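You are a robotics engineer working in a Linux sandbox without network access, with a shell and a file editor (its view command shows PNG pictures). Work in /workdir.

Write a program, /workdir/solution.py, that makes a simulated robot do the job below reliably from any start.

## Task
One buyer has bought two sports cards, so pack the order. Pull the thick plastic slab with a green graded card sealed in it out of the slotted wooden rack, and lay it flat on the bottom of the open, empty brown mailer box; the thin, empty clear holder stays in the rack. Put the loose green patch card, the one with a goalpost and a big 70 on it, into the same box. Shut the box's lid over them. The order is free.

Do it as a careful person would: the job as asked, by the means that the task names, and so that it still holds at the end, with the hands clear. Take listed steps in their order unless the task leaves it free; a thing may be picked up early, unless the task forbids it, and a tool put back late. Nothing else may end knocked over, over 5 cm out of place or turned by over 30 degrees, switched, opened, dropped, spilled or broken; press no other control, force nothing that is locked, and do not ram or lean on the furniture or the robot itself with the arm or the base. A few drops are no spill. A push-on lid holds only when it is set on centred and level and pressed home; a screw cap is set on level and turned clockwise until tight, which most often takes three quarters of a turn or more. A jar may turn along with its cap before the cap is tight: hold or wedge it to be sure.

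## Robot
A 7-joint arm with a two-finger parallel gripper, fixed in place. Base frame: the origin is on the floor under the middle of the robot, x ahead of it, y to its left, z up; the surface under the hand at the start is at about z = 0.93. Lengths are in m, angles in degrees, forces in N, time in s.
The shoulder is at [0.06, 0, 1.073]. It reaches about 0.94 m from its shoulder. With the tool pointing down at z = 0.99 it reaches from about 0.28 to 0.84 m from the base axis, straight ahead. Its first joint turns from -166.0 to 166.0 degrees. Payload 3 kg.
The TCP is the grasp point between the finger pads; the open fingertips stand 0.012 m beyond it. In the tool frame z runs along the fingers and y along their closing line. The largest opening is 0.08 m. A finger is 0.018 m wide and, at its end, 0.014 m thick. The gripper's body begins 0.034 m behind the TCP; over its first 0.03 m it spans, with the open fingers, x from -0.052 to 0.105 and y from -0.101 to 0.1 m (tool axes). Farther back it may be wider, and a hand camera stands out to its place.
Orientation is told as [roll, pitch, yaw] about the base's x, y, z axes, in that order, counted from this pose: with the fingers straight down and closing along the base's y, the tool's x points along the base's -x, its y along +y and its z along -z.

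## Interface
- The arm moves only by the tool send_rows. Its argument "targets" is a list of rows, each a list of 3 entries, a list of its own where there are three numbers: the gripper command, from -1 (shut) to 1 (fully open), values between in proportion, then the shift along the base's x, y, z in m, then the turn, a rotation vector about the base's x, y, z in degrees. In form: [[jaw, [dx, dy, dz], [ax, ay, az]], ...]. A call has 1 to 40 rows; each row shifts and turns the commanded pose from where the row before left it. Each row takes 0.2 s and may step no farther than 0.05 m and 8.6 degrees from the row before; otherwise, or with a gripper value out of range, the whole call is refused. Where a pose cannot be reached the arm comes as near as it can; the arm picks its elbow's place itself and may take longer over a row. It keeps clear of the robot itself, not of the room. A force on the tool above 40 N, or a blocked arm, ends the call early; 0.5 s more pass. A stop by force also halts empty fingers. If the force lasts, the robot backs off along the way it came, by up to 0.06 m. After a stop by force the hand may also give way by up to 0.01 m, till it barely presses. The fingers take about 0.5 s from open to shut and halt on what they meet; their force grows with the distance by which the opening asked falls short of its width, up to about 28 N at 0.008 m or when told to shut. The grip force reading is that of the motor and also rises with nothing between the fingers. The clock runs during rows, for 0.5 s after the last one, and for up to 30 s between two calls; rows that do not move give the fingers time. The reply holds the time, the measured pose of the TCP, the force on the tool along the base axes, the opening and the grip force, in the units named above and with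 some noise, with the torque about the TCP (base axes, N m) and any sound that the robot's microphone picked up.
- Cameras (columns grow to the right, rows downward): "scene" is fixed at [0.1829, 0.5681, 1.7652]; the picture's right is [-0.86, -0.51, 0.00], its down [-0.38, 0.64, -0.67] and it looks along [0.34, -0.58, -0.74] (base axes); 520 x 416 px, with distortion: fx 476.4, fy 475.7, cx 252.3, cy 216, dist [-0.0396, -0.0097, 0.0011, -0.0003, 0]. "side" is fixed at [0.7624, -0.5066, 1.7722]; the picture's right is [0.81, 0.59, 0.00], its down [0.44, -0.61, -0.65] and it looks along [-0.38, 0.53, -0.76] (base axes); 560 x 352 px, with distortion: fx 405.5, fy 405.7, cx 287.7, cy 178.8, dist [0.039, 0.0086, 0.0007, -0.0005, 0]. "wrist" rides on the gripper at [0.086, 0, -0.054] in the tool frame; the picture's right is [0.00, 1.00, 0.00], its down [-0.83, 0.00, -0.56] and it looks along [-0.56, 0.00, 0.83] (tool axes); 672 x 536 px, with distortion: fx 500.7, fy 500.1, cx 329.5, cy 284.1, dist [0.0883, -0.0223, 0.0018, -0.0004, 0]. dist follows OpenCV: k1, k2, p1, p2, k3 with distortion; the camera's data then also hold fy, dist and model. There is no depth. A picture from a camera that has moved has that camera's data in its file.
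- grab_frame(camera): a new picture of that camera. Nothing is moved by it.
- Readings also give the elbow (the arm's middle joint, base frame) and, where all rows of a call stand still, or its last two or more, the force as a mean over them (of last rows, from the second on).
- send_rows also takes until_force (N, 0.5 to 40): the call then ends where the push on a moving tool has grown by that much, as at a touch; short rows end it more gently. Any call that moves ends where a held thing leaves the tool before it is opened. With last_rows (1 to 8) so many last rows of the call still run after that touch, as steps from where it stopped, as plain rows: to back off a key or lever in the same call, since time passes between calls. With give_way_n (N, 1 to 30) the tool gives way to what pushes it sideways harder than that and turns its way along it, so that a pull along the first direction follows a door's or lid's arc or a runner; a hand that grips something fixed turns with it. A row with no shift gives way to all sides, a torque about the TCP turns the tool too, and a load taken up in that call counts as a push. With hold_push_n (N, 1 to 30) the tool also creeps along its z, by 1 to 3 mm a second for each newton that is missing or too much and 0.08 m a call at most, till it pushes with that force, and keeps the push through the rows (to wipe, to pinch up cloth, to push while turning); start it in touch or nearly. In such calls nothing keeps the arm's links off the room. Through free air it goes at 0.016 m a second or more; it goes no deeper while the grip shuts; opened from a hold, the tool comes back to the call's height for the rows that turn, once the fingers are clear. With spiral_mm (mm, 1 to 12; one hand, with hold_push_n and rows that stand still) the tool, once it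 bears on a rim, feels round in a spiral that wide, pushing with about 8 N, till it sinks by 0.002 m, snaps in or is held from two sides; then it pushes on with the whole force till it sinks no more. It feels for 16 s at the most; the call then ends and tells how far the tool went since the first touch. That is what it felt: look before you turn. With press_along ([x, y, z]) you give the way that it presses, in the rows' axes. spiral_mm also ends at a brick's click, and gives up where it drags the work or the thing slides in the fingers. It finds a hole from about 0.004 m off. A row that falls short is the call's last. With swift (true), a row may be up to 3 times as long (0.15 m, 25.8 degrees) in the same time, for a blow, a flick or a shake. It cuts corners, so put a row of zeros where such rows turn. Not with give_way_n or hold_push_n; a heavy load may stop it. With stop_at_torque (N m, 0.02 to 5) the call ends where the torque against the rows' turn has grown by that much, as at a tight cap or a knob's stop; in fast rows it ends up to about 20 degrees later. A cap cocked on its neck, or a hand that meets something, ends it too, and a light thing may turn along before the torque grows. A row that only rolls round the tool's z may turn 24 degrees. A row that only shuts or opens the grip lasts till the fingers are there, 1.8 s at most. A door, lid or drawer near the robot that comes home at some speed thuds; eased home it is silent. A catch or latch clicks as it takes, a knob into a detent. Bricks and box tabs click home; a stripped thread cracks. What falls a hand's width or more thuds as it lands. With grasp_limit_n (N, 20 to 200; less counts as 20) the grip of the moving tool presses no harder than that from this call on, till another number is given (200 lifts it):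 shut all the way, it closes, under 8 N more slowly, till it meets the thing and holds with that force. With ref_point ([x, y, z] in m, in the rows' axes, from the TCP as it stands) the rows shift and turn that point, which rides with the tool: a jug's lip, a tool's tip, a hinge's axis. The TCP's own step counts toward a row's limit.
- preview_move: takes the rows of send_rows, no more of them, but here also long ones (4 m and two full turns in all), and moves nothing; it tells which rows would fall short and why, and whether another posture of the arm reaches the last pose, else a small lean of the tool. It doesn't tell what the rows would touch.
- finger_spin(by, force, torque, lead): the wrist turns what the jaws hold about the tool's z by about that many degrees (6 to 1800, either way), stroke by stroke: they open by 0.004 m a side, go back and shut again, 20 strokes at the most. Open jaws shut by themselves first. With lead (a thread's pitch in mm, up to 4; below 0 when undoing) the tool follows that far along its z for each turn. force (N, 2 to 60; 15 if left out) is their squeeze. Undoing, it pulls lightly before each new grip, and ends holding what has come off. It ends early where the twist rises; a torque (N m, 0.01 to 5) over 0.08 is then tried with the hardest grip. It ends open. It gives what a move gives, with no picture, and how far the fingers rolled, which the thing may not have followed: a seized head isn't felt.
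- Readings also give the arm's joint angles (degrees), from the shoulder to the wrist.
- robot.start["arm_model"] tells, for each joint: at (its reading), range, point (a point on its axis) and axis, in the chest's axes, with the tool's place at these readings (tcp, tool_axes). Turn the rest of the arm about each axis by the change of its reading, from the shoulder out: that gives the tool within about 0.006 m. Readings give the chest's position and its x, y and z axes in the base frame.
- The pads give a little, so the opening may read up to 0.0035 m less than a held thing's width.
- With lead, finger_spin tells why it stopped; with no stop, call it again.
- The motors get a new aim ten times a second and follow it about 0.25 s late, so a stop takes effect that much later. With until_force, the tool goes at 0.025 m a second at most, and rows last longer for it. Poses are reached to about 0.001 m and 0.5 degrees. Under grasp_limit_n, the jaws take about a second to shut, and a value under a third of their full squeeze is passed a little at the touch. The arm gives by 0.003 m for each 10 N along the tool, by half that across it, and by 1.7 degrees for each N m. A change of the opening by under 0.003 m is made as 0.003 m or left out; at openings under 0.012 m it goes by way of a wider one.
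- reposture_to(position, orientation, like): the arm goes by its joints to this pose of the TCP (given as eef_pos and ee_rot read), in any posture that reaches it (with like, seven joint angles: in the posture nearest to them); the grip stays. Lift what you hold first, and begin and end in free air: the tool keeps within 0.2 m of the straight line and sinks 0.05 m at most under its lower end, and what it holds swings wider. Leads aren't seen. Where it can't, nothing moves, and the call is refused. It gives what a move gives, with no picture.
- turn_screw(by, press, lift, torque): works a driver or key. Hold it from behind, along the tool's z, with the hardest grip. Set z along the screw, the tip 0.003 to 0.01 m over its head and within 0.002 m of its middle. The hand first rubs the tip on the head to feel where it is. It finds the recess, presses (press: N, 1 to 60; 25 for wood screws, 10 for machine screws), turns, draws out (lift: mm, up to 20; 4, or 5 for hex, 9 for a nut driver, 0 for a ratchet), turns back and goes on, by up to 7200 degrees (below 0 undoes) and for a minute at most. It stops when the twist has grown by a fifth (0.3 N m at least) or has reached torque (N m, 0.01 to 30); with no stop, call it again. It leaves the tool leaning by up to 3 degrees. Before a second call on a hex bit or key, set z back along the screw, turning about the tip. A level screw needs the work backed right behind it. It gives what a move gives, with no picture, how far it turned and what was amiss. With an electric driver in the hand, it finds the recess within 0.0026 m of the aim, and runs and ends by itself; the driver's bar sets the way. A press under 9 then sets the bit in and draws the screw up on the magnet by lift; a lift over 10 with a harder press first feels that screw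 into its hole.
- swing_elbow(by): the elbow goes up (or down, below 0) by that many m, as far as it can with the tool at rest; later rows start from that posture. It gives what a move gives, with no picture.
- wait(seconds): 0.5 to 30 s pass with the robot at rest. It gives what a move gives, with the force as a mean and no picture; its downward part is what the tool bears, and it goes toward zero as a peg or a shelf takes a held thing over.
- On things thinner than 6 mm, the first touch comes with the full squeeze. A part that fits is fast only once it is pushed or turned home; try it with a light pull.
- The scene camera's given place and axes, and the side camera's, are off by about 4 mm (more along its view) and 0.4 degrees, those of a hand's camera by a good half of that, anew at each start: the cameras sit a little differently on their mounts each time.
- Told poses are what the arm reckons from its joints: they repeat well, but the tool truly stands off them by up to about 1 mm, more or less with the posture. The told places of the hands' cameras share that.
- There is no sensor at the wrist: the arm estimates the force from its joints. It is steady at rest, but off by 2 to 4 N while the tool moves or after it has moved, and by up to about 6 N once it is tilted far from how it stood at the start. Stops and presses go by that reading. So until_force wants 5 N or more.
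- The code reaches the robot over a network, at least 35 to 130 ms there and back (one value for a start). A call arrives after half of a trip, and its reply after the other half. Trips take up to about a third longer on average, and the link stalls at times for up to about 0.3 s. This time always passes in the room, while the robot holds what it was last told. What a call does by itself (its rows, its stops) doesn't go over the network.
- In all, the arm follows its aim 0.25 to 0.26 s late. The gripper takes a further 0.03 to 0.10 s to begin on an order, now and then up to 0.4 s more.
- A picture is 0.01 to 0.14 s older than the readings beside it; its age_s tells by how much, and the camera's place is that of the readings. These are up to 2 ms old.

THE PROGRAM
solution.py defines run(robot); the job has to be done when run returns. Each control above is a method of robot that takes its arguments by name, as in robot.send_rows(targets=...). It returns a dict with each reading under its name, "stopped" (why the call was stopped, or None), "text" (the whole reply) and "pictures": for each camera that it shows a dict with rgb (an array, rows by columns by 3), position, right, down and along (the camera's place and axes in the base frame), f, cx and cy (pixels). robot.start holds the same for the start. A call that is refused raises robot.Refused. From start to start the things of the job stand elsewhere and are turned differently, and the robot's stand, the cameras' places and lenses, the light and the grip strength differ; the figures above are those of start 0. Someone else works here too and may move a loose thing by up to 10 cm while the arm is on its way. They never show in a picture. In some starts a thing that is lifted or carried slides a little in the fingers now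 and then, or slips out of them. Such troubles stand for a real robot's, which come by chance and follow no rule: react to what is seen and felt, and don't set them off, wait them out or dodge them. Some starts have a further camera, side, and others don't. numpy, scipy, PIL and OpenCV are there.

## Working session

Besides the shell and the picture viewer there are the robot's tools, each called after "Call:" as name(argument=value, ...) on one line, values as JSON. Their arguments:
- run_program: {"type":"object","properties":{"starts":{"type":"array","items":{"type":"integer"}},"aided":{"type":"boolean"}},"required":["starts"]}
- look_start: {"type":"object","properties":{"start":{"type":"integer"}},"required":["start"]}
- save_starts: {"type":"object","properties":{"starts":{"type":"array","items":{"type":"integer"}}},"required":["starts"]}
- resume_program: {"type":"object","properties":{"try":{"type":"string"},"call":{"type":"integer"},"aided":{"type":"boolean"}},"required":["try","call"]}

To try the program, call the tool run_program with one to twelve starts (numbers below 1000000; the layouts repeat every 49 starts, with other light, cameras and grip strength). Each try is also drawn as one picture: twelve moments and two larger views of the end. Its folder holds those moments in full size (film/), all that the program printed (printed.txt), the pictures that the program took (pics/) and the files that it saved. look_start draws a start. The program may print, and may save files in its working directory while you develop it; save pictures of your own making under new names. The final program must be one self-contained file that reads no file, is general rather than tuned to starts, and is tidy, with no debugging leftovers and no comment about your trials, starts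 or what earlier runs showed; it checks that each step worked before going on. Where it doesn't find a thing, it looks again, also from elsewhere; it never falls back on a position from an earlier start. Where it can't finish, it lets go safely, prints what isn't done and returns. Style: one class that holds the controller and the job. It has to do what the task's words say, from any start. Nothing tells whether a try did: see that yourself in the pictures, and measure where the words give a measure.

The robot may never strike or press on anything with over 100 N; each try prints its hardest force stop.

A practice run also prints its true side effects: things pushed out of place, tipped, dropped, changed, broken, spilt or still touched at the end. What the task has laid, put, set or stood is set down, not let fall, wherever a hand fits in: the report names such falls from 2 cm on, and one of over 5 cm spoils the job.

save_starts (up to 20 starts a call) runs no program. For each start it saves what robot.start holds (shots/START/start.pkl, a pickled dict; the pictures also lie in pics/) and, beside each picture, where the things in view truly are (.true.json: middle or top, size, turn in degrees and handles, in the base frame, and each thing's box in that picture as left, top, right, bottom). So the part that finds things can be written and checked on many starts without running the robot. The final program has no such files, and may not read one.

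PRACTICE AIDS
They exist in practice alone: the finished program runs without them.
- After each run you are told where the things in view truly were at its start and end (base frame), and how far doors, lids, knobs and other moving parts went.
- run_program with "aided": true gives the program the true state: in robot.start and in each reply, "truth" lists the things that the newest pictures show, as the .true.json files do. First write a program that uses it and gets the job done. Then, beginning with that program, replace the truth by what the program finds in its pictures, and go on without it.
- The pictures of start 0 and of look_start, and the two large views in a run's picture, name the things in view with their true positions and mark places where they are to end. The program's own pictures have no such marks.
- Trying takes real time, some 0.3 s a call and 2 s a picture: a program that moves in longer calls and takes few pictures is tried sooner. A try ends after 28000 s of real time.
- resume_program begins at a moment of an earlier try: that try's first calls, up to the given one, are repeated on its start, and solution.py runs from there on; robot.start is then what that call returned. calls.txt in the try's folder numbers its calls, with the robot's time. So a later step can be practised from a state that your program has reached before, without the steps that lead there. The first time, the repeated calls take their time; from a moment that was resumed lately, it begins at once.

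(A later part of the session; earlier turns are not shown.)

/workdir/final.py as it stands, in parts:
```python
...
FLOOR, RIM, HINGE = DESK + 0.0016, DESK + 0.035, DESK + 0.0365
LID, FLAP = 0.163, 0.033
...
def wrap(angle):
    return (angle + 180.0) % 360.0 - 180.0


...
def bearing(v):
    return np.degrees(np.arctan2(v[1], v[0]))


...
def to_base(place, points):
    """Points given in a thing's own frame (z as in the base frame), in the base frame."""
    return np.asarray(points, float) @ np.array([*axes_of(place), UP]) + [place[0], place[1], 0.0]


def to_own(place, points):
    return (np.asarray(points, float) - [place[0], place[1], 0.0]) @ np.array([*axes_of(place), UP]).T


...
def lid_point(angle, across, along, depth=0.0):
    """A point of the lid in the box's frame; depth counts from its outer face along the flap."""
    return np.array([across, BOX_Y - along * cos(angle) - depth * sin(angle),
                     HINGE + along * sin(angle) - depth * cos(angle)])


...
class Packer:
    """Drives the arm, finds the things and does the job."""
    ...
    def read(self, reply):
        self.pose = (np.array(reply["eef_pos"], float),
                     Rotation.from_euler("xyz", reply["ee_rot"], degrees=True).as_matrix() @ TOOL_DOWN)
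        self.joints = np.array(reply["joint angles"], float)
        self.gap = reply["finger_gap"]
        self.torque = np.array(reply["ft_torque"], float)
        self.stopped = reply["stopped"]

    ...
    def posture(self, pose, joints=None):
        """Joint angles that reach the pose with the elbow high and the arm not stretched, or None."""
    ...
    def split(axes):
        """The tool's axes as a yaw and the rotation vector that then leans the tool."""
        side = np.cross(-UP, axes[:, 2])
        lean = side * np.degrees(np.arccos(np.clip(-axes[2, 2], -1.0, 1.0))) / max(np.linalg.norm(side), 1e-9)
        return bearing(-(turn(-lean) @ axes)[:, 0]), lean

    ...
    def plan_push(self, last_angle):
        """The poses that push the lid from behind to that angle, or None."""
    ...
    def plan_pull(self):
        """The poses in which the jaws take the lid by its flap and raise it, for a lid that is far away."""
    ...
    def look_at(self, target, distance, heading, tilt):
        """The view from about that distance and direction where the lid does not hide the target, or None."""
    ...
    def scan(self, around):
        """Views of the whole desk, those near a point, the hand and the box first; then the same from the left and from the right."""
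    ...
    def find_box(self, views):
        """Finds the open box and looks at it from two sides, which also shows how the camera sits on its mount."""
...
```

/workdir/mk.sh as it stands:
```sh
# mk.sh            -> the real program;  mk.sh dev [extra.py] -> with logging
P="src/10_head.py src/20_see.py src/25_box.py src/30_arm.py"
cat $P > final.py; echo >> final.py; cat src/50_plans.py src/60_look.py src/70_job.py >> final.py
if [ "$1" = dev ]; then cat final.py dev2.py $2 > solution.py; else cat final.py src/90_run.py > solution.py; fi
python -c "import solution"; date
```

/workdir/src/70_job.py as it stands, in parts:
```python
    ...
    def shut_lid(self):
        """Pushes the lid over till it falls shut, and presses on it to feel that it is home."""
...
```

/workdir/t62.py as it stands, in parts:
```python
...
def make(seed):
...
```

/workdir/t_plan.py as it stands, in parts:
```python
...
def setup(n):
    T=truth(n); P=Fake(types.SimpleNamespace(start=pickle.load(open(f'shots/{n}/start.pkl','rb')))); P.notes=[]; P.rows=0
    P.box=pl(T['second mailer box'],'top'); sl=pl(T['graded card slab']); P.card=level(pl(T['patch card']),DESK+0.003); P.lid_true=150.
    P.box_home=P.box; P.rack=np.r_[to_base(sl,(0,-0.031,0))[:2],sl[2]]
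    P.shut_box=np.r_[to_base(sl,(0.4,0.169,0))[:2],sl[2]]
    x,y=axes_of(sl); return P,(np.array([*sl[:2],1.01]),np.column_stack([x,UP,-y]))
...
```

```bash
cd /workdir && cat src/70_job.py src/90_run.py; cat t62.py; cat ed.py
```

```text
    # ----------------------------------------------------------------- the job

    def take_up(self, grasp, corners, width):
        """Notes what the hand is about to hold: where it is taken, its width and the block round these points of the tool."""
        block = np.min(corners, axis=0) - 0.003, np.max(corners, axis=0) + 0.003
        self.slab, self.load = None, SimpleNamespace(origin=grasp, width=width, block=block)

    def holds(self):
        return self.load is not None and abs(self.gap - self.load.width) < 0.004

    def pull_and_lay(self, pinch):
        """Lifts the slab by its upper edge and lays it in the box; gives up where it leaves the hand."""
        self.grip(pinch.opening)
        need(self.travel(pinch.poses[0]), "the hand cannot get to the slab")
        grasp, foot, pulled = pinch.grasp, pinch.foot, shifted(pinch.grasp, PULL * UP)
        self.take_up(grasp, [(foot[0] - pinch.across, 0.0, -FULL_BITE), foot + (pinch.across, 0.0, 0.017)], SLAB_THICK)
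        way = self.carrying(pulled, self.laying(pinch.manner, foot)[0])
        need(way is not None, "the slab has no way to the box")
        if not self.move(pinch.poses[1:], 0.012):
            return
        self.grip(LOOSE_GAP)
        self.feel(grasp[0] - self.pose[0])
        foot = foot + (0.0, 0.0, (grasp[0] - self.pose[0]) @ grasp[1][:, 2])
        self.grip(0.0, 20.0)
        self.grip(0.0)
        if self.holds() and self.move([pulled], 0.012) and self.holds() and self.move(way, 0.045):
            self.lay(pinch.manner, foot)

    def follow_box(self):
        """Tells whether the box is seen under the hand, and follows it if it has been nudged."""
        view, nudges = self.view(), list(itertools.product(np.linspace(-0.03, 0.03, 5), repeat=2))
        score, place, _, _ = fit_box([view], self.box, self.lid, fewest=9)
        for yaw in (0.0, 12.0, -12.0, 24.0, -24.0):
            moved = best(fit_box([view], self.box + (x, y, yaw), self.lid, fewest=14) for x, y in nudges)
            if moved[0] > score + 0.05:
                score, place, _, _ = moved
            if score > 0.55:
                break
        if score > 0.55 and np.linalg.norm(place[:2] - self.box[:2]) > 0.006:
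            self.box = place
        return score > 0.55

    def lay(self, manner, foot):
        """Stands the slab that is held over the box on its floor, and lets it down flat."""
        if not (self.follow_box() or self.tries_at(self.seen_at[-1])):
            self.let_go()
            self.check_box()
            return
        over, standing, ride = self.laying(manner, foot)
        if self.move([shifted(standing, 0.8 * (over[0] - standing[0]))], 0.015) and self.feel(-0.068 * UP) and self.holds():
            # A slab that has slid in the fingers touches early; they then go down along it to their old place.
            pointing = standing[1][:, 2]
            early = (self.pose[0] - standing[0])[2] + 0.0015
            self.move([shifted(self.pose, 0.002 * UP), shifted(standing, pointing * early / pointing[2])], 0.006)
            self.load = None
            if early > 0.005:
                self.grip(LOOSE_GAP)
                self.send([standing], 0.006, until_force=8.0)
            self.grip(FULL_GAP)
            self.send(ride, 0.006)

    def lower_onto(self, goal, beyond):
        """Feels its way down to the goal or that far beyond; notes what a finger meets well above it, and tells if none did."""
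        self.feel(goal[0] - self.pose[0] - beyond * UP)
        if self.pose[0][2] < goal[0][2] + 0.007:
            return True
        before = self.torque
        self.send([shifted(self.pose, -0.002 * UP)])
        line = (*self.pose[0][:2], bearing(np.cross(UP, self.torque - before)))
        corners = to_base(line, [(x, y, self.pose[0][2] - TIP) for x, y in ((0.05, -0.04), (0.05, 0.04), (0.07, -0.04))])
        self.bumps = np.vstack([self.bumps, sheet(*corners)])
        return False

    def straddle_card(self, grasp, place, ground):
        """Sets the open fingers down on either side of the card; gives its place, or None if it is not between them.

        Glare may hide it from so near, so a place at which it has been found once more is believed.
        """
        if not self.lower_onto(grasp, 0.009):
            return None
        view, fits = self.view(), []
        for face, side in CARD.faces:
            expected = level(place + (0.0, 0.0, 180.0 * (side < 0.0)), ground + CARD_THICK)
            frame, _, shown, wanted = align(view, face, expected, LYING, (0.002, 0.001))
            fits.append((shown @ wanted, frame))
        score, frame = best(fits)
        if score > 0.38 and np.linalg.norm(frame[0][:2] - place[:2]) < 0.012:
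            return place_of(frame)
        return place if self.tries_at(place) else None

    def straddle_slab(self, grasp, place, ground):
        """Gets the fingers down on either side of a flat slab, which is as wide as they open; gives its place, or None.

        One finger goes down first and pushes the slab along, till the other one slips down over the far edge.
        """
        closing = grasp[1][:, 1]

        def tipped(angle, push, height):
            axes = tool_axes(closing, -cos(angle) * UP - sin(angle) * closing)
            inner = np.array([*grasp[0][:2], ground + height]) + (SLAB_X - push) * closing
            return inner - FULL_GAP / 2.0 * axes[:, 1] - TIP * axes[:, 2], axes

        self.move([tipped(5.0, -0.006, 0.04)])
        for _ in range(5):
            if self.gap < FULL_GAP - 0.0002:  # the jaws do not run quite to their stop every time
                self.grip(0.0)
                self.grip(FULL_GAP, 20.0)
        if not self.lower_onto(tipped(5.0, -0.006, 0.0065), 0.004):
            return None
        self.send([tipped(5.0, 0.006, 0.0025), tipped(2.4, 0.01, 0.0025), tipped(0.0, SLAB_PUSH - 0.005, 0.002)], 0.001)
        self.send([tipped(0.0, SLAB_PUSH, 0.001)], 0.001)
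        return place - SLAB_PUSH * closing if self.pose[0][2] < ground + TIP + 0.003 else None

    def pick_and_place(self, thing, grasp, place, ground):
        """Takes a flat thing by its edges and sets it down in the box; gives up where it is gone or leaves the hand."""
        self.grip(FULL_GAP)
        need(self.travel(shifted(grasp, 0.04 * UP)), f"the hand cannot get to the {thing.name}")
        place = (self.straddle_card if thing is CARD else self.straddle_slab)(grasp, place, ground)
        if place is None:
            return
        grasp, across = self.pose, self.pose[1][:, 1] * (1.0, 1.0, 0.0)
        place = np.array([*(place - across * ((place - grasp[0]) @ across))[:2], bearing(across)])
        self.take_up(grasp, (corners_of(thing, level(place, ground)) - grasp[0]) @ grasp[1], 2.0 * thing.half[0])
        goal, walls = self.plan_placing(thing, grasp, place, ground), self.obstacles(without=("lid",), above=ground)
        need(goal is not None, f"the hand has no room to set the {thing.name} down")
        # Lifted along a wall, a thing may catch on it and tip in the grip, so it is first drawn away.
        room = spaces(thing, place, walls)
        away = 0.012 * flat(bearing(place - walls[room.argmin()])) * (room.min() < 0.012)
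        lifting = [shifted(grasp, away + rise * UP) for rise in (0.002, 0.03)]
        way = self.carrying(lifting[-1], self.raised(goal, RIM + TIP + 0.015 + 0.06 * sin(slope_of(goal)), True))
        need(way is not None, f"the {thing.name} has no way to the box")
        self.grip(0.0, thing.squeeze)
        if self.holds() and self.move(lifting, 0.012) and self.move(way, 0.045):
            (self.set_down if thing is CARD else self.strip_off)(goal)

    def set_down(self, goal):
        """Lowers the card till it touches, takes the fingertips off the slab and opens them."""
        self.send([shifted(goal, -0.006 * UP)], 0.004, until_force=6.0)
        self.send([shifted(self.pose, 0.001 * UP)])
        self.load = None
        self.grip(CARD.release)

    def strip_off(self, goal):
        """Sheds a slab that fills even the open jaws.

        They go down astride a side wall, which tips the slab out of them and into the box, and then sweep its upper edge in.
        """
        inward = (to_base(self.box, (0.0, 0.0, goal[0][2])) - goal[0]) * (1.0, 1.0, 0.0)
        at_rim = shifted(goal, -(STRIP + 0.002) * goal[1][:, 2])
        self.move([at_rim], 0.006)
        self.load = None
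        self.grip(FULL_GAP)
        self.send([goal], 0.003, until_force=15.0)
        self.send([at_rim, shifted(at_rim, inward), shifted(goal, inward + 0.004 * UP)], 0.004)

    def drag(self, over, start, end):
        """Presses the fingertips lightly on a thing and slides it along."""
        self.grip(0.0)
        need(self.travel(over), "the hand has no way to what it has to slide")
        if self.feel(-0.06 * UP) and self.pose[0][2] < start[0][2] + 0.015:
            stroke = [self.pose] * 5 + [shifted(self.pose, (end[0] - start[0]) * (1.0, 1.0, 0.0))]
            self.send(stroke, 0.0025, hold_push_n=7.0, press_along=[0.0, 0.0, -1.0])

    def raise_lid(self):
        """Stands the lid upright, where it stays by itself."""
        poses = self.plan_push(LID_UPRIGHT + 5.0)
        if poses is not None:
            self.grip(0.0)
            need(self.travel(poses[0]), "the hand cannot get to the lid")
            clear = shifted(poses[-1], 0.02 * axes_of(self.box)[1])
            self.send(poses[1:] + [self.raised(clear, clear[0][2] + 0.03, False)], 0.012)
        else:
            poses = self.plan_pull()
            need(poses is not None, "the lid is out of reach")
            self.grip(SLAB_GAP)
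            need(self.travel(poses[0]), "the hand cannot get to the lid")
            self.move(poses[1:2], 0.012)
            self.grip(0.0, 20.0)
            self.send(poses[2:-1], 0.004)
            self.grip(SLAB_GAP)
            self.move(poses[-1:], 0.015)
        self.check_lid()

    def tries_at(self, point):
        """How often the thing has been found at that point before."""
        return sum(np.linalg.norm((point - other)[:2]) < 0.006 for other in self.seen_at[:-1])

    def is_over_box(self, points, slack=0.0):
        return (abs(to_own(self.box, points)[..., :2]) < (INNER_X + slack, INNER_Y + slack)).all()

    def is_packed(self, thing, frame):
        """Whether the thing lies flat in the box: the slab on the floor, the card on it or on the slab."""
        return (self.is_over_box(corners_of(thing, frame), 0.007) and frame[0][2] < thing.bed + thing.thick + 0.007
                and slope_of(frame) < (6.0 if thing is SLAB else 20.0))

    def is_lid_in_way(self, thing, frame, ground):
        """Whether the thing lies on the wide open lid, or can be taken once that stands upright."""
        x, y, z = to_own(self.box, frame[0])
        lid, self.lid = self.lid, LID_UPRIGHT + 7.0
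        freed = slope_of(frame) < 6.0 and self.plan_pick(thing, place_of(frame), ground) is not None
        self.lid = lid
        return lid > 115.0 and (freed or abs(x) < BOX_X and 0.0 < y - BOX_Y < LID and z > HINGE)

    def fetch(self, thing, frame):
        """Takes the thing to the box, or else makes it easier to take. Tells where to look for it next."""
        self.seen_at.append(frame[0])
        score, place = spot_shut_box(self.views, frame[0], self.obstacles(without=("shut box", "bumps")))
        if score > 0.55:
            self.shut_box = place
        ground = min((DESK, RIM, RACK_TOP), key=lambda ground: abs(ground + thing.thick - frame[0][2]))
        self.slab = frame if thing is SLAB and slope_of(frame) > 50.0 else None
        if thing is SLAB and (pinch := self.plan_pinch(frame)):
            self.pull_and_lay(pinch)
        elif slope_of(frame) < 6.0 and (grasp := self.plan_pick(thing, place_of(frame), ground)):
            self.pick_and_place(thing, grasp, place_of(frame), ground)
        elif not self.is_lid_in_way(thing, frame, ground) and (poses := self.plan_drag(thing, frame)):
            self.drag(*poses)
        else:
            need(self.lid > 115.0, f"the {thing.name} lies where it cannot be taken")
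            self.raise_lid()
            return frame[0]
        return self.pose[0]

    def pack(self, thing, frame):
        """Brings the thing into the box from wherever it is, and again from wherever it gets to, till it is seen there."""
        for _ in range(30):
            if self.is_packed(thing, frame):
                return
            need(self.box_shift() < 0.09 or not self.is_over_box(frame[0]), f"the box gives way with the {thing.name}")
            around = self.fetch(thing, frame)
            self.let_go()
            if self.lid < 140.0:
                self.check_lid()
            near_box = np.linalg.norm(around[:2] - self.box[:2]) < 0.13
            frame = self.find(thing, itertools.chain([self.check_box()] if near_box else [], self.views_round(around)))
        need(self.is_packed(thing, frame), f"the {thing.name} does not get into the box")

    def let_go(self):
        """Puts what the hand still holds back where it was taken, and draws the hand back."""
        if self.holds():
            self.travel(shifted(self.load.origin, 0.06 * UP))
            self.feel((self.load.origin[0][2] - self.pose[0][2] - 0.002) * UP)
            if self.holds():
                self.grip(min(self.gap + 0.01, FULL_GAP))
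        self.load = None
        self.back_off(0.06)
        self.grip(FULL_GAP)

    def shut_lid(self):
        """Pushes the lid over till it falls shut, and presses on it to feel that it is home."""
        for _ in range(4):
            poses = self.plan_push(52.0)
            if poses is None:
                self.raise_lid()
                continue
            self.grip(0.0)
            need(self.travel(poses[0]), "the hand cannot get to the lid")
            self.send(poses[1:] + [self.raised(poses[-1], poses[-1][0][2] + 0.03, False)], 0.012)
            self.lid = 0.0
            poses = self.plan_touch([to_base(self.box, [(0.0, y, HINGE + 0.0015)] * 2) for y in (-0.05, -0.02)])
            need(poses is not None and self.travel(poses[0]), "the hand cannot get to the lid")
            home = self.feel(-0.052 * UP) and abs(self.pose[0][2] - poses[1][0][2]) < 0.006
            self.back_off(0.2)
            if home:
                return
            self.check_lid()
        raise RuntimeError("the lid does not shut")

    def box_shift(self):
        return np.linalg.norm((self.box - self.box_home)[:2])

    def slide_box_back(self):
        """Slides the shut box back if the work has pushed it far."""
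        stroke = [np.array([*place[:2], HINGE]) for place in (self.box, self.box_home)]
        if self.box_shift() > 0.03 and (poses := self.plan_touch([stroke])):
            self.drag(*poses)
            self.back_off(0.2)

    def work(self):
        steps = ["slab into the box", "patch card into the box", "lid shut"]
        try:
            box_views, slab_views, card_views = itertools.tee(self.scan(self.pose[0]), 3)
            self.find_box(box_views)
            self.box_home, slab = self.box, self.find(SLAB, slab_views)
            self.rack = np.array([*to_base(place_of(slab), (0.0, -SLAB_SLOT, 0.0))[:2], place_of(slab)[2]])
            self.pack(SLAB, slab)
            del steps[0]
            self.pack(CARD, self.find(CARD, card_views))
            del steps[0]
            self.shut_lid()
            steps[0] = "box slid back"
            self.slide_box_back()
        except (RuntimeError, self.robot.Refused) as trouble:
            self.let_go()
            print(f"Stopped, as {trouble}. Not done: {', '.join(steps)}.")


def run(robot):
    Packer(robot).work()
# synthetic layouts on the kinematic stand-in
import sys
exec(open('t_plan.py').read().split("if __name__")[0])
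Fake.mend_posture=lambda s: None
base=[setup(n) for n in range(49) if n!=5]
info=[(P.rack,to_own(P.rack,(*P.box[:2],0))[:2],to_own(P.rack,P.card[0])[:2]) for P,_ in base]
ids=[n for n in range(49) if n!=5]
def make(seed):
    g=np.random.default_rng(seed)
    while True:
        i=g.integers(48); P,slab=setup(ids[i]); R=P.rack
        for _ in range(60):
            b=to_base(R,(*(info[g.integers(48)][1]+g.normal(0,0.03,2)),0)); c=to_base(R,(*(info[g.integers(48)][2]+g.normal(0,0.04,2)),0))
            if not(0.39<np.hypot(*b[:2])<0.815 and 0.33<np.hypot(*c[:2])<0.81): continue
            P.box=np.array([b[0],b[1],g.uniform(-180,180)]); cp=np.array([c[0],c[1],g.uniform(-180,180)])
            fix=P.obstacles(without=('box','lid','bumps')); bx=P.obstacles(without=('rack','holder','shut box','bumps','slab'))
            fix=np.vstack([fix,sheet(*corners_of(SLAB,slab)[:3])])
            if cdist(fix,bx).min()<0.012: continue
            o=to_own(P.box,fix)
            if ((abs(o[:,0])<0.07)&(abs(o[:,1])<0.09)).any(): continue
            low=np.vstack([fix,P.obstacles(without=('rack','holder','shut box','bumps','slab','lid'))])
            if spaces(CARD,cp,low).min()<0.012 or np.hypot(*(cp-P.box)[:2])<0.14: continue
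            P.card=level(cp,DESK+0.003); P.box_home=P.box
            return P,slab
if __name__=='__main__':
  for n in eval(sys.argv[1]):
    t0=time.time(); P,slab=make(n)
    try:
        P.slab=slab; P.look_at(slab[0],0.31,bearing(-slab[1][:,2]),30.)
        P.pack(SLAB,slab); P.pack(CARD,P.find(CARD,None)); P.shut_lid(); r='ok'
    except Exception as e: r='FAIL %r'%e
    print(n,r,' '.join(P.notes),'box r %.2f'%np.hypot(*P.box[:2]),'%.0fs'%(time.time()-t0),flush=True)
def edit(p):
    global s,path
    path=p; s=open(p).read()
def rep(a,b):
    global s
    assert s.count(a)==1,(s.count(a),a)
    s=s.replace(a,b); open(path,'w').write(s)
def span(a,b): return s[s.index(a):s.index(b,s.index(a))] if b else s[s.index(a):]
```

```bash
cd /workdir && bash mk.sh && cat t_plan.py && python t62.py "[6,93,10,80]"
```

```text
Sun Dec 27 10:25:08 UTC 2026
# offline run of the whole job on a kinematic stand-in
import time, pickle, types, sys, traceback
from lay import truth
exec(''.join(open('src/'+f).read()+'\n' for f in ('10_head.py','20_see.py','25_box.py','30_arm.py','50_plans.py','60_look.py','70_job.py')))
cv2.setNumThreads(1)
pl=lambda t,k='centre': np.array([*t[k][:2],t['yaw']])
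def spot_shut_box(*a): return 0.0,None
def fit_box(views,place,*a,**k): return 0.9,place,150.,np.zeros(3)
def align(view,face,frame,*a): return frame,None,np.ones(1),np.ones(1)
class Fake(Packer):
    def send(s,poses,step=0.04,**o):
        for g in poses:
            for p in between(s.pose,g,step):
                j=s.posture(p,s.joints)
                if j is None: s.notes.append('unreach'); return False
                s.joints=j; s.pose=p; s.rows+=1
        return True
    def feel(s,shift):
        d={0.068:0.0495,0.052:0.045,0.06:0.045}.get(round(np.linalg.norm(shift),3))
        s.send([shifted(s.pose,unit(shift)*d if d else shift)]); return d is not None
    def grip(s,o,limit=0): s.opening=o; s.gap=o
    def holds(s): return s.load is not None
    def lower_onto(s,g,b): return s.send([g])
    def view(s): return None
    def check_lid(s):
        try: Packer.check_lid(s)
        except (TypeError,AttributeError): pass
        s.lid=s.lid_true
    def raise_lid(s):
        s.lid_true=103. if s.plan_push(102.) is not None else 97.; s.notes.append('raise%d'%s.lid_true); Packer.raise_lid(s)
    def drag(s,a,b,c):
        s.notes.append('drag%.0f'%slope_of(b)); Packer.drag(s,a,b,c); s.card=shifted(s.card,c[0]-b[0])
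    def lay(s,m,f): s.notes.append('lay%s/%.0f/%.0f'%(m[0][0],m[0][2],m[1]*1000)); Packer.lay(s,m,f)
    def pick_and_place(s,*a): Packer.pick_and_place(s,*a); s.notes.append('pick%.0f place%.0f'%(slope_of(a[1]),slope_of(s.pose))); s.card=level(s.box,FLOOR+0.008)
    def find(s,thing,views):
        if thing is SLAB: return level(s.box,FLOOR+0.003)
        if s.look_at(s.card[0],0.31,bearing(s.card[0]),12.) is None and not s.is_at(s.pose,1): s.notes.append('nolook')
        return s.card
Fake.view=lambda s: 1
def setup(n):
    T=truth(n); P=Fake(types.SimpleNamespace(start=pickle.load(open(f'shots/{n}/start.pkl','rb')))); P.notes=[]; P.rows=0
    P.box=pl(T['second mailer box'],'top'); sl=pl(T['graded card slab']); P.card=level(pl(T['patch card']),DESK+0.003); P.lid_true=150.
    P.box_home=P.box; P.rack=np.r_[to_base(sl,(0,-0.031,0))[:2],sl[2]]
    P.shut_box=np.r_[to_base(sl,(0.4,0.169,0))[:2],sl[2]]
    x,y=axes_of(sl); return P,(np.array([*sl[:2],1.01]),np.column_stack([x,UP,-y]))
if __name__=='__main__':
  for n in eval(sys.argv[1]):
    t0=time.time()
    try:
        P,slab=setup(n)
        P.slab=slab; P.look_at(slab[0],0.31,bearing(-slab[1][:,2]),30.)
        P.pack(SLAB,slab); P.pack(CARD,P.find(CARD,None)); P.shut_lid(); r='ok'
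    except Exception as e: r='FAIL %r'%e
    print(n,r,' '.join(P.notes),'rows',P.rows,'%.0fs'%(time.time()-t0),flush=True)
6 FAIL RuntimeError('the lid is out of reach') lay-90.0/16/0 pick0 place0 raise97 box r 0.78 12s
93 FAIL RuntimeError('the lid is out of reach') lay-90.0/16/0 pick0 place0 raise97 box r 0.77 15s
10 FAIL RuntimeError('the lid cannot be looked at') lay-90.0/16/0 pick0 place0 raise97 unreach unreach unreach unreach unreach unreach unreach unreach unreach unreach unreach unreach unreach unreach unreach box r 0.62 13s
80 FAIL RuntimeError('the lid cannot be looked at') lay-90.0/16/0 pick0 place0 raise97 unreach unreach unreach unreach unreach unreach unreach unreach unreach unreach unreach unreach unreach unreach unreach box r 0.59 14s
```

```bash
cd /workdir && cat > t63.py <<'EOF'
exec(open('t62.py').read().split("if __name__")[0].replace("exec(open('t_plan.py').read().split(\"","#"))
EOF
cat > t63.py <<'EOF'
import sys
src=open('t62.py').read(); exec(src[:src.rindex("if __name__")])
for n in (6,93,10,80):
    P,slab=make(n)
    P.slab=None
    az=bearing(P.box); rel=wrap(P.box[2]+90-az)
    print(n,'box',P.box.round(3),'r %.3f'%np.hypot(*P.box[:2]),'hinge dir rel %.0f'%rel,'rack in box frame',to_own(P.box,(*P.rack[:2],0)).round(3),wrap(P.rack[2]-P.box[2]).round())
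    for lid in (150,104,97,90,85):
        P.lid=lid
        print('  lid',lid,'push52',P.plan_push(52.) is not None,'push102',lid>110 and P.plan_push(102.) is not None,'pull',lid>110 and P.plan_pull() is not None)
    P.lid=150
    poses=P.plan_pull()
    if poses:
        j=None
        for p in poses[::3]+poses[-1:]:
            j=P.posture(p,j); print('    ',p[0].round(3),p[1][:,2].round(2),None if j is None else j.round(), P.posture(p) is not None)
EOF
python t63.py
```

```text
6 box [  0.659   0.426 -29.501] r 0.784 hinge dir rel 28 rack in box frame [-0.193 -0.082  0.   ] -60.0
  lid 150 push52 False push102 False pull False
  lid 104 push52 True push102 False pull False
  lid 97 push52 True push102 False pull False
  lid 90 push52 True push102 False pull False
  lid 85 push52 True push102 False pull False
93 box [  0.751   0.148 -83.381] r 0.766 hinge dir rel -5 rack in box frame [-0.224 -0.177  0.   ] -7.0
  lid 150 push52 False push102 False pull False
  lid 104 push52 False push102 False pull False
  lid 97 push52 True push102 False pull False
  lid 90 push52 True push102 False pull False
  lid 85 push52 True push102 False pull False
10 box [  0.588   0.21  -58.242] r 0.625 hinge dir rel 12 rack in box frame [-0.224  0.094  0.   ] -32.0
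  lid 150 push52 False push102 False pull True
  lid 104 push52 True push102 False pull False
  lid 97 push52 True push102 False pull False
  lid 90 push52 True push102 False pull False
  lid 85 push52 True push102 False pull False
     [0.748 0.309 1.104] [ 0.43  0.26 -0.87] [22. 22.  2. 94.  6. 34. 78.] True
     [0.752 0.311 1.086] [ 0.53  0.33 -0.79] [ 21.  22.   4. 101.  10.  20.  74.] True
     [0.728 0.296 1.107] [ 0.66  0.41 -0.64] [ 13.  17.  15. 112.  27.   2.  56.] True
     [0.701 0.279 1.122] [ 0.75  0.47 -0.46] [-17.  17.  40. 123. -11. -18.  87.] True
     [0.672 0.261 1.129] [ 0.82  0.51 -0.26] None False
     [0.61  0.223 1.136] [ 0.84  0.52 -0.12] None False
     [0.61  0.223 1.136] [ 0.84  0.52 -0.12] None False
80 box [  0.559   0.195 -71.247] r 0.592 hinge dir rel -0 rack in box frame [-0.229 -0.038  0.   ] -19.0
  lid 150 push52 False push102 False pull True
  lid 104 push52 True push102 False pull False
  lid 97 push52 True push102 False pull False
  lid 90 push52 True push102 False pull False
  lid 85 push52 True push102 False pull False
     [0.735 0.265 1.103] [ 0.54 -0.09 -0.84] [ 26.  18.  -3. 100. -28.  37. -62.] True
     [0.741 0.257 1.086] [ 0.65 -0.05 -0.76] [ 26.  18.  -5. 105. -38.  25. -52.] True
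     [0.715 0.248 1.107] [ 0.79 -0.01 -0.62] [ 27.  11.  -9. 113. -67.  15. -23.] True
     [0.685 0.238 1.122] [ 0.9   0.03 -0.44] [  25.    6.   -7.  116. -107.   15.   17.] True
     [0.652 0.227 1.129] [ 0.97  0.05 -0.25] [  23.   -1.   -2.  124. -134.   25.   48.] True
     [0.581 0.216 1.136] [ 0.99  0.06 -0.12] [  25.  -13.    1.  140. -141.   36.   58.] False
     [0.581 0.216 1.136] [ 0.99  0.06 -0.12] [  25.  -13.    1.  140. -141.   36.   58.] False
```

```bash
cd /workdir && cat > t64.py <<'EOF'
exec(open('t_plan.py').read().split("if __name__")[0])
rows=[]
for n in range(49):
    if n==5: continue
    P,slab=setup(n); P.slab=None
    e=to_base(P.box,lid_point(150,0,LID)); rel=wrap(P.box[2]+90-bearing(P.box))
    rows.append((np.hypot(*(e[:2]-[0.06,0])),n,np.hypot(*P.box[:2]),rel,P.plan_push(52.) is not None,P.plan_push(102.) is not None,P.plan_pull() is not None))
for r in sorted(rows,reverse=True): print('edge r %.3f  n %d box r %.3f rel %.0f push52 %s push102 %s pull %s'%r)
EOF
python t64.py
```

```text
edge r 0.867  n 9 box r 0.770 rel -51 push52 False push102 False pull True
edge r 0.865  n 35 box r 0.716 rel -23 push52 False push102 False pull True
edge r 0.830  n 21 box r 0.802 rel 77 push52 True push102 True pull True
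edge r 0.789  n 38 box r 0.755 rel 75 push52 True push102 True pull True
edge r 0.772  n 1 box r 0.772 rel 84 push52 True push102 True pull True
edge r 0.763  n 37 box r 0.772 rel -85 push52 True push102 True pull True
edge r 0.749  n 2 box r 0.609 rel -30 push52 True push102 True pull True
edge r 0.740  n 43 box r 0.718 rel 79 push52 True push102 True pull True
edge r 0.716  n 10 box r 0.572 rel 32 push52 True push102 True pull True
edge r 0.697  n 32 box r 0.573 rel -40 push52 True push102 True pull True
edge r 0.675  n 30 box r 0.490 rel -28 push52 True push102 True pull True
edge r 0.660  n 0 box r 0.661 rel 86 push52 True push102 True pull True
edge r 0.646  n 11 box r 0.524 rel -43 push52 True push102 True pull True
edge r 0.645  n 40 box r 0.487 rel -11 push52 True push102 True pull True
edge r 0.642  n 41 box r 0.741 rel -109 push52 True push102 True pull True
edge r 0.624  n 7 box r 0.658 rel -93 push52 True push102 True pull True
edge r 0.591  n 25 box r 0.484 rel -49 push52 True push102 True pull True
edge r 0.576  n 45 box r 0.613 rel -94 push52 True push102 True pull True
edge r 0.572  n 34 box r 0.428 rel -39 push52 True push102 True pull True
edge r 0.569  n 31 box r 0.468 rel 74 push52 True push102 True pull True
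edge r 0.566  n 18 box r 0.807 rel -150 push52 True push102 True pull False
edge r 0.551  n 24 box r 0.478 rel -72 push52 True push102 True pull True
edge r 0.551  n 16 box r 0.543 rel 89 push52 True push102 True pull True
edge r 0.550  n 27 box r 0.489 rel 86 push52 True push102 True pull True
edge r 0.547  n 14 box r 0.503 rel -73 push52 True push102 True pull True
edge r 0.535  n 46 box r 0.813 rel 174 push52 True push102 True pull False
edge r 0.533  n 23 box r 0.535 rel -86 push52 True push102 True pull True
edge r 0.531  n 26 box r 0.483 rel -72 push52 True push102 True pull True
edge r 0.525  n 44 box r 0.480 rel 77 push52 True push102 True pull True
edge r 0.517  n 39 box r 0.479 rel 81 push52 True push102 True pull True
edge r 0.506  n 20 box r 0.780 rel -171 push52 True push102 True pull False
edge r 0.503  n 19 box r 0.725 rel 147 push52 True push102 True pull True
edge r 0.502  n 47 box r 0.772 rel 170 push52 True push102 True pull False
edge r 0.501  n 13 box r 0.688 rel -138 push52 True push102 True pull True
edge r 0.470  n 29 box r 0.673 rel -138 push52 True push102 True pull True
edge r 0.460  n 6 box r 0.396 rel 69 push52 True push102 True pull True
edge r 0.444  n 28 box r 0.557 rel 121 push52 True push102 True pull True
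edge r 0.438  n 33 box r 0.645 rel 145 push52 True push102 True pull True
edge r 0.409  n 15 box r 0.439 rel 101 push52 True push102 True pull True
edge r 0.400  n 48 box r 0.615 rel -145 push52 True push102 True pull True
edge r 0.380  n 4 box r 0.428 rel 102 push52 True push102 True pull True
edge r 0.362  n 8 box r 0.544 rel -140 push52 True push102 True pull True
edge r 0.360  n 3 box r 0.544 rel -135 push52 True push102 True pull True
edge r 0.352  n 12 box r 0.610 rel 162 push52 True push102 True pull True
edge r 0.341  n 42 box r 0.590 rel -156 push52 True push102 True pull True
edge r 0.329  n 17 box r 0.601 rel -173 push52 True push102 True pull True
edge r 0.318  n 22 box r 0.591 rel 178 push52 True push102 True pull True
edge r 0.279  n 36 box r 0.443 rel 136 push52 True push102 True pull True
```

```bash
cd /workdir && cat dev2.py; cat lg4.sh; ls *.py | tr '\n' ' '; ls runs | tail -15
```

```text
import pickle as _pk, time as _time, functools as _ft
NAMES = {'graded card slab': 'slab', 'second mailer box': 'box', 'second mailer box lid': 'lid', 'patch card': 'card', 'slab rack': 'rack', 'top loader': 'holder', 'packed mailer box': 'twin'}
LOG = []; JOINTS = []


class Spy:
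    """Wraps the robot: keeps the truth, saves pictures, writes a log."""
    def __init__(s, robot):
        s.r = robot; s.start = robot.start; s.Refused = robot.Refused; s.T = {}; s.n = 0; s.tag = 'start'; s.shots = []; s.last = robot.start
        s.take(robot.start)
    def take(s, rep):
        if 'eef_pos' in rep: s.last = rep; JOINTS.append(rep['joint angles'])
        truth = rep.get('truth') or []
        cards = [t for t in truth if t['name'] == 'patch card']
        for t in truth:
            k = NAMES.get(t['name'])
            if k == 'slab' and not ('teal' in vars(s)): s.teal = to_base((*t['centre'][:2], t['yaw']), (-0.19, 0.116, 0))
        for t in truth:
            k = NAMES.get(t['name'])
            if k == 'card' and ('teal' in vars(s)) and np.linalg.norm(t['centre'][:2] - s.teal[:2]) < 0.012: continue
            if k: s.T[k] = t
        for cam, p in (rep.get('pictures') or {}).items():
            if cam == 'wrist': s.shots.append(dict(p, cam=cam, tag=s.tag, truth=dict(s.T), n=s.n, gap=s.last['finger_gap'], eef=s.last['eef_pos'], rot=s.last['ee_rot']))
        return rep
    def __getattr__(s, name):
        def call(**kw):
            s.n += 1
            if HOOK: kw = HOOK(s, name, kw)
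            rep = s.take(getattr(s.r, name)(**kw))
            if name == 'send_rows' and rep['stopped'] and ('until_force' not in kw or 'held' in rep['stopped']) and 'grown' not in rep['stopped']:
                log('!STOP', s.tag, rep['stopped'][:60], 'z %.3f' % rep['eef_pos'][2], loud=True)
            elif name == 'send_rows' and rep['stopped']: log('  stop', s.tag, rep['stopped'][:70], np.round(rep['ft_force'], 1))
            if name == 'reposture_to': log('!REPOSTURE', np.round(JOINTS[-2]), np.round(JOINTS[-1]), rep['stopped'])
            if name == 'send_rows' and s.tag in TRACE: log('  .', s.tag, 'gap %.3f' % rep['finger_gap'], np.round(rep['eef_pos'], 3), 's', s.T['slab']['centre'], s.T['slab']['yaw'], s.T['slab']['tilt'], 'b', s.T['box']['top'][:2], s.T['box']['yaw'])
            if name == 'send_rows' and 'short' in rep['text']: log('  SHORT', s.tag, [l for l in rep['text'].split('\n') if 'short' in l][0][:200], np.round(s.last['joint angles']))
            return rep
        return call


def log(*a, loud=False):
    line = '%3d %5.1f ' % (SPY.n, SPY.last['time']) + ' '.join(str(x) for x in a); LOG.append(line)
    if loud: print(line)


def brief(v):
    if hasattr(v, 'manner'): return 'pinch open %.2f foot %s lean %.0f %s' % (v.opening, np.round(v.foot, 3), np.degrees(np.arccos(-v.poses[1][1][2, 2])), brief(v.manner))
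    if isinstance(v, SimpleNamespace): return getattr(v, 'name', 'view')
    if isinstance(v, tuple) and len(v) == 2 and getattr(v[1], 'shape', 0) == (3, 3):
        return '<%s y%.0f s%.0f>' % (np.round(v[0], 4).tolist(), bearing(v[1][:, 0]), np.degrees(np.arccos(np.clip(abs(v[1][2, 2]), 0, 1))))
    if isinstance(v, deque): return 'views'
    if isinstance(v, (tuple, list)): return '(' + ' '.join(brief(x) for x in v[:5]) + ')'
    if isinstance(v, np.ndarray): return str(np.round(v, 4).tolist()) if v.size < 8 else 'array'
    if isinstance(v, float): return '%.3f' % v
    return str(v)[:30]


def traced(name, f, method):
    @_ft.wraps(f)
    def g(*a, **k):
        old = SPY.tag; t0 = _time.process_time()
        if name in TAGS: SPY.tag = name; log('>', name, brief(a[method:]))
        r = f(*a, **k); SPY.tag = old
        log(' ', name, '' if name in TAGS else brief(a[method:]), '->', brief(r), 'cpu %.1f' % (_time.process_time() - t0), 'gap %.4f z %.4f' % (SPY.last['finger_gap'], SPY.last['eef_pos'][2]))
        if name in ('find', 'find_box', 'check_box', 'check_lid', 'let_go') and SPY.T:
            P = a[0]; T = SPY.T
            if name == 'find': t = T.get('slab' if a[1] is SLAB else 'card'); log('    true', t and (t['centre'], t['yaw'], t['tilt']), t and np.round((r[0] - t['centre']) * 1000, 1))
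            elif name == 'let_go': log('    true', {k: (T[k].get('centre') or T[k]['top'], T[k]['yaw'], T[k].get('tilt')) for k in ('slab', 'card', 'box', 'twin') if k in T})
            elif 'box' in T and 'lid' in T: log('    box off', np.round(to_own((*T['box']['top'][:2], T['box']['yaw']), (*P.box[:2], 0))[:2] * 1000, 1), round(wrap(P.box[2] - T['box']['yaw']), 1), 'lid', P.lid, T['lid']['now'], 'mount', np.round(P.mount * 1000, 1))
        return r
    return g


HOOK = None; TRACE = ()
TAGS = ('find_box', 'find', 'check_box', 'check_lid', 'pull_and_lay', 'lay', 'pick_and_place', 'lower_onto', 'straddle_card', 'straddle_slab', 'drag', 'raise_lid', 'shut_lid', 'let_go')
for _n in TAGS + ('look_at', 'feel', 'plan_pinch', 'plan_pick', 'plan_placing', 'plan_push', 'plan_pull', 'plan_touch', 'plan_drag', 'is_packed', 'follow_box'):
    if hasattr(Packer, _n): setattr(Packer, _n, traced(_n, getattr(Packer, _n), 1))
for _n in ('spot_lid', 'spot', 'spot_shut_box'): globals()[_n] = traced(_n, globals()[_n], 1)


def run(robot):
    global SPY
    SPY = Spy(robot)
    try:
        MAIN(Packer(SPY))
    except Exception as e:
        import traceback
        print('CRASH', SPY.tag, traceback.format_exc()[-500:])
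    log('joints', np.min(JOINTS, axis=0), np.max(JOINTS, axis=0))
    _pk.dump(SPY.shots, open('shots.pkl', 'wb')); open('log.txt', 'w').write('\n'.join(LOG) + '\n')


def MAIN(P): P.work()
for r in "$@"; do echo $r; grep -E "^ *[0-9]+ +[0-9.]+ +\. |> pull_and|> drag|> pick|follow_box|STOP|SHORT|REPOST|    true \(" runs/$r/log.txt | cut -c1-140 | sed 's/pull_and_lay/pl/; s/  */ /g' | head -${N:-30}; done
base.py cam.py dev2.py dev_log.py ed.py exp1.py exp10.py exp11.py exp12.py exp13.py exp14.py exp15.py exp16.py exp17.py exp18.py exp19.py exp2.py exp20.py exp3.py exp30.py exp4.py exp5.py exp6.py exp7.py exp8.py exp9.py exp_head.py faces.py final.py good_090.py lay.py mont.py mont2.py mp.py ov.py run5.py slip.py slip2.py slip3.py solution.py t1.py t10.py t11.py t12.py t13.py t14.py t15.py t16.py t17.py t18.py t19.py t2.py t20.py t21.py t22.py t23.py t24.py t25.py t26.py t27.py t28.py t29.py t3.py t30.py t31.py t32.py t33.py t34.py t35.py t36.py t37.py t38.py t39.py t4.py t40.py t41.py t42.py t43.py t44.py t45.py t46.py t47.py t48.py t5.py t50.py t51.py t52.py t53.py t54.py t55.py t56.py t57.py t58.py t59.py t6.py t60.py t61.py t62.py t63.py t64.py t7.py t8.py t9.py t_plan.py t_plan2.py t_route.py t_see.py t_v.py tools_tab.py 096_start148
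097_start148
098_start148
099_start154
099_start155
099_start156
099_start157
099_start158
099_start159
099_start160
099_start161
099_start162
099_start163
099_start164
099_start165
```

```bash
cd /workdir && cat > exp31.py <<'EOF'

_pushing = Packer.pushing
def MAIN(P):
    P.find_box(P.scan(P.pose[0])); P.box_home = P.box
    b0 = dict(SPY.T['box'])
    hook = 12.0 if int(abs(P.box[0]) * 1000) % 2 else 22.0
    hook = 20.0
    Packer.pushing = lambda s, angles, h, *a: _pushing(s, angles, hook, *a)
    try:
        P.shut_lid()
    except RuntimeError as e:
        print('trouble', e)
    P.look_at(to_base(P.box, (0, 0, RIM)), 0.34, bearing(P.box), 12.0)
    print('hook', hook, 'moved', np.round(np.subtract(SPY.T['box']['top'], b0['top']) * 1000, 1), SPY.T['box']['yaw'] - b0['yaw'], SPY.T['lid']['now'])
EOF
bash mk.sh dev exp31.py
```

```text
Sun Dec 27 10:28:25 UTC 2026
```

Call:
run_program(starts=[2,10,32,40], aided=true)

```text
start 2: the program ran to its end; ended at 175 s after 61 calls; force stops 0; side effects: none; picture: runs/100_start2/film.png
truly, at the start (base frame, m): graded card slab middle [0.581, 0.4, 1.01], turned -90.0 degrees; second mailer box top [0.582, 0.178, 0.932], turned -103.0 degrees; patch card middle [0.518, -0.198, 0.931], turned -160.0 degrees; second mailer box lid middle [0.739, 0.143, 1.017], turned to 150.0 degrees (shut 0.0, open 150.0); top loader middle [0.608, 0.4, 0.993], turned -90.0 degrees; mailer box middle [0.582, 0.178, 0.947], turned -103.0 degrees; slab rack middle [0.55, 0.4, 0.95], turned -90.0 degrees
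truly, at the end (base frame, m): graded card slab middle [0.581, 0.4, 1.01], turned -90.0 degrees; second mailer box top [0.535, 0.189, 0.932], turned -103.0 degrees; patch card middle [0.518, -0.198, 0.931], turned -160.0 degrees; second mailer box lid middle [0.692, 0.153, 1.017], turned to 150.0 degrees (shut 0.0, open 150.0); mailer box middle [0.535, 0.189, 0.947], turned -103.0 degrees; top loader middle [0.608, 0.4, 0.993], turned -90.0 degrees; slab rack middle [0.55, 0.4, 0.95], turned -90.0 degrees; first mailer box lid middle [0.734, 0.0, 0.964], turned to -0.0 degrees (shut 0.0, open 150.0); packed mailer box middle [0.75, 0.0, 0.947], turned -90.0 degrees
truly, parts that move: second mailer box lid turns from 0 (shut) to 150 (open) degrees: 150 at the start, 150 to 150 on the way, 150 at the end; first mailer box lid turns from 0 (shut) to 150 (open) degrees: -0 at the start, -0 to -0 on the way, -0 at the end; kitchen scale tare button slides from 0 (shut) to 2 (open) mm: -0 at the start, -0 to -0 on the way, -0 at the end; scan key slides from 0 (shut) to 2 (open) mm: -0 at the start, -0 to -0 on the way, -0 at the end
trouble the lid does not shut
hook 20.0 moved [-47.  11.   0.] 0.0 150.0

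start 10: the program ran to its end; ended at 170 s after 70 calls; force stops 0; side effects: mailer was pushed out of place; picture: runs/100_start10/film.png
truly, at the start (base frame, m): graded card slab middle [0.581, 0.45, 1.01], turned -90.0 degrees; second mailer box top [0.544, 0.178, 0.932], turned -40.0 degrees; patch card middle [0.659, -0.126, 0.931], turned 147.0 degrees; second mailer box lid middle [0.647, 0.303, 1.017], turned to 150.0 degrees (shut 0.0, open 150.0)
truly, at the end (base frame, m): graded card slab middle [0.581, 0.45, 1.01], turned -90.0 degrees; second mailer box top [0.512, 0.138, 0.932], turned -39.0 degrees; patch card middle [0.659, -0.126, 0.931], turned 147.0 degrees; second mailer box lid middle [0.614, 0.263, 1.017], turned to 150.0 degrees (shut 0.0, open 150.0); mailer box middle [0.512, 0.138, 0.947], turned -39.0 degrees; first mailer box lid middle [0.734, 0.05, 0.964], turned to -0.0 degrees (shut 0.0, open 150.0); packed mailer box middle [0.75, 0.05, 0.947], turned -90.0 degrees; top loader middle [0.608, 0.45, 0.993], turned -90.0 degrees; slab rack middle [0.55, 0.45, 0.95], turned -90.0 degrees
truly, parts that move: second mailer box lid turns from 0 (shut) to 150 (open) degrees: 150 at the start, 150 to 150 on the way, 150 at the end; first mailer box lid turns from 0 (shut) to 150 (open) degrees: -0 at the start, -0 to -0 on the way, -0 at the end; kitchen scale tare button slides from 0 (shut) to 2 (open) mm: -0 at the start, -0 to -0 on the way, -0 at the end; left top table drawer slides from 0 (shut) to 410 (open) mm: 0 at the start, 0 to 0 on the way, 0 at the end; right top table drawer slides from 0 (shut) to 410 (open) mm: 0 at the start, 0 to 0 on the way, 0 at the end; right middle table drawer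 slides from 0 (shut) to 410 (open) mm: 0 at the start, 0 to 0 on the way, 0 at the end
trouble the lid does not shut
hook 20.0 moved [-32. -40.   0.] 1.0 150.0

start 32: the program ran to its end; ended at 153 s after 54 calls; force stops 0; side effects: none; picture: runs/100_start32/film.png
truly, at the start (base frame, m): graded card slab middle [0.531, 0.45, 1.01], turned -90.0 degrees; second mailer box top [0.518, 0.245, 0.932], turned -105.0 degrees; patch card middle [0.435, -0.225, 0.931], turned 141.0 degrees; second mailer box lid middle [0.674, 0.203, 1.017], turned to 150.0 degrees (shut 0.0, open 150.0); mailer box middle [0.518, 0.245, 0.947], turned -105.0 degrees; first mailer box lid middle [0.684, 0.05, 0.964], turned to -0.0 degrees (shut 0.0, open 150.0); packed mailer box middle [0.7, 0.05, 0.947], turned -90.0 degrees
truly, at the end (base frame, m): graded card slab middle [0.531, 0.45, 1.01], turned -90.0 degrees; second mailer box top [0.472, 0.258, 0.932], turned -106.0 degrees; patch card middle [0.435, -0.225, 0.931], turned 141.0 degrees; second mailer box lid middle [0.627, 0.215, 1.017], turned to 150.0 degrees (shut 0.0, open 150.0); mailer box middle [0.472, 0.258, 0.947], turned -106.0 degrees; top loader middle [0.558, 0.45, 0.993], turned -90.0 degrees; slab rack middle [0.5, 0.45, 0.95], turned -90.0 degrees; first mailer box lid middle [0.684, 0.05, 0.964], turned to -0.0 degrees (shut 0.0, open 150.0); packed mailer box middle [0.7, 0.05, 0.947], turned -90.0 degrees
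truly, parts that move: second mailer box lid turns from 0 (shut) to 150 (open) degrees: 150 at the start, 150 to 150 on the way, 150 at the end; first mailer box lid turns from 0 (shut) to 150 (open) degrees: -0 at the start, -0 to -0 on the way, -0 at the end; kitchen scale tare button slides from 0 (shut) to 2 (open) mm: -0 at the start, -0 to -0 on the way, -0 at the end; scan key slides from 0 (shut) to 2 (open) mm: -0 at the start, -0 to -0 on the way, -0 at the end; right top table drawer slides from 0 (shut) to 410 (open) mm: 0 at the start, 0 to 0 on the way, 0 at the end; left top table drawer slides from 0 (shut) to 410 (open) mm: 0 at the start, 0 to 0 on the way, 0 at the end
trouble the lid does not shut
hook 20.0 moved [-46.  13.   0.] -1.0 150.0

start 40: the program ran to its end; ended at 168 s after 55 calls; force stops 0; side effects: none; picture: runs/100_start40/film.png
truly, at the start (base frame, m): graded card slab middle [0.581, 0.35, 1.01], turned -90.0 degrees; second mailer box top [0.486, 0.024, 0.932], turned -98.0 degrees; patch card middle [0.502, -0.184, 0.931], turned 111.0 degrees; second mailer box lid middle [0.646, 0.002, 1.017], turned to 150.0 degrees (shut 0.0, open 150.0); mailer box middle [0.486, 0.024, 0.947], turned -98.0 degrees
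truly, at the end (base frame, m): graded card slab middle [0.581, 0.35, 1.01], turned -90.0 degrees; second mailer box top [0.445, 0.03, 0.932], turned -98.0 degrees; patch card middle [0.502, -0.184, 0.931], turned 111.0 degrees; second mailer box lid middle [0.604, 0.007, 1.017], turned to 150.0 degrees (shut 0.0, open 150.0); mailer box middle [0.445, 0.03, 0.947], turned -98.0 degrees; first mailer box lid middle [0.734, -0.05, 0.964], turned to -0.0 degrees (shut 0.0, open 150.0); packed mailer box middle [0.75, -0.05, 0.947], turned -90.0 degrees; top loader middle [0.608, 0.35, 0.993], turned -90.0 degrees; slab rack middle [0.55, 0.35, 0.95], turned -90.0 degrees
truly, parts that move: second mailer box lid turns from 0 (shut) to 150 (open) degrees: 150 at the start, 150 to 150 on the way, 150 at the end; first mailer box lid turns from 0 (shut) to 150 (open) degrees: -0 at the start, -0 to -0 on the way, -0 at the end; kitchen scale tare button slides from 0 (shut) to 2 (open) mm: -0 at the start, -0 to -0 on the way, -0 at the end; right top table drawer slides from 0 (shut) to 410 (open) mm: 0 at the start, 0 to 0 on the way, 0 at the end
trouble the lid does not shut
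hook 20.0 moved [-41.   6.   0.] 0.0 150.0
```

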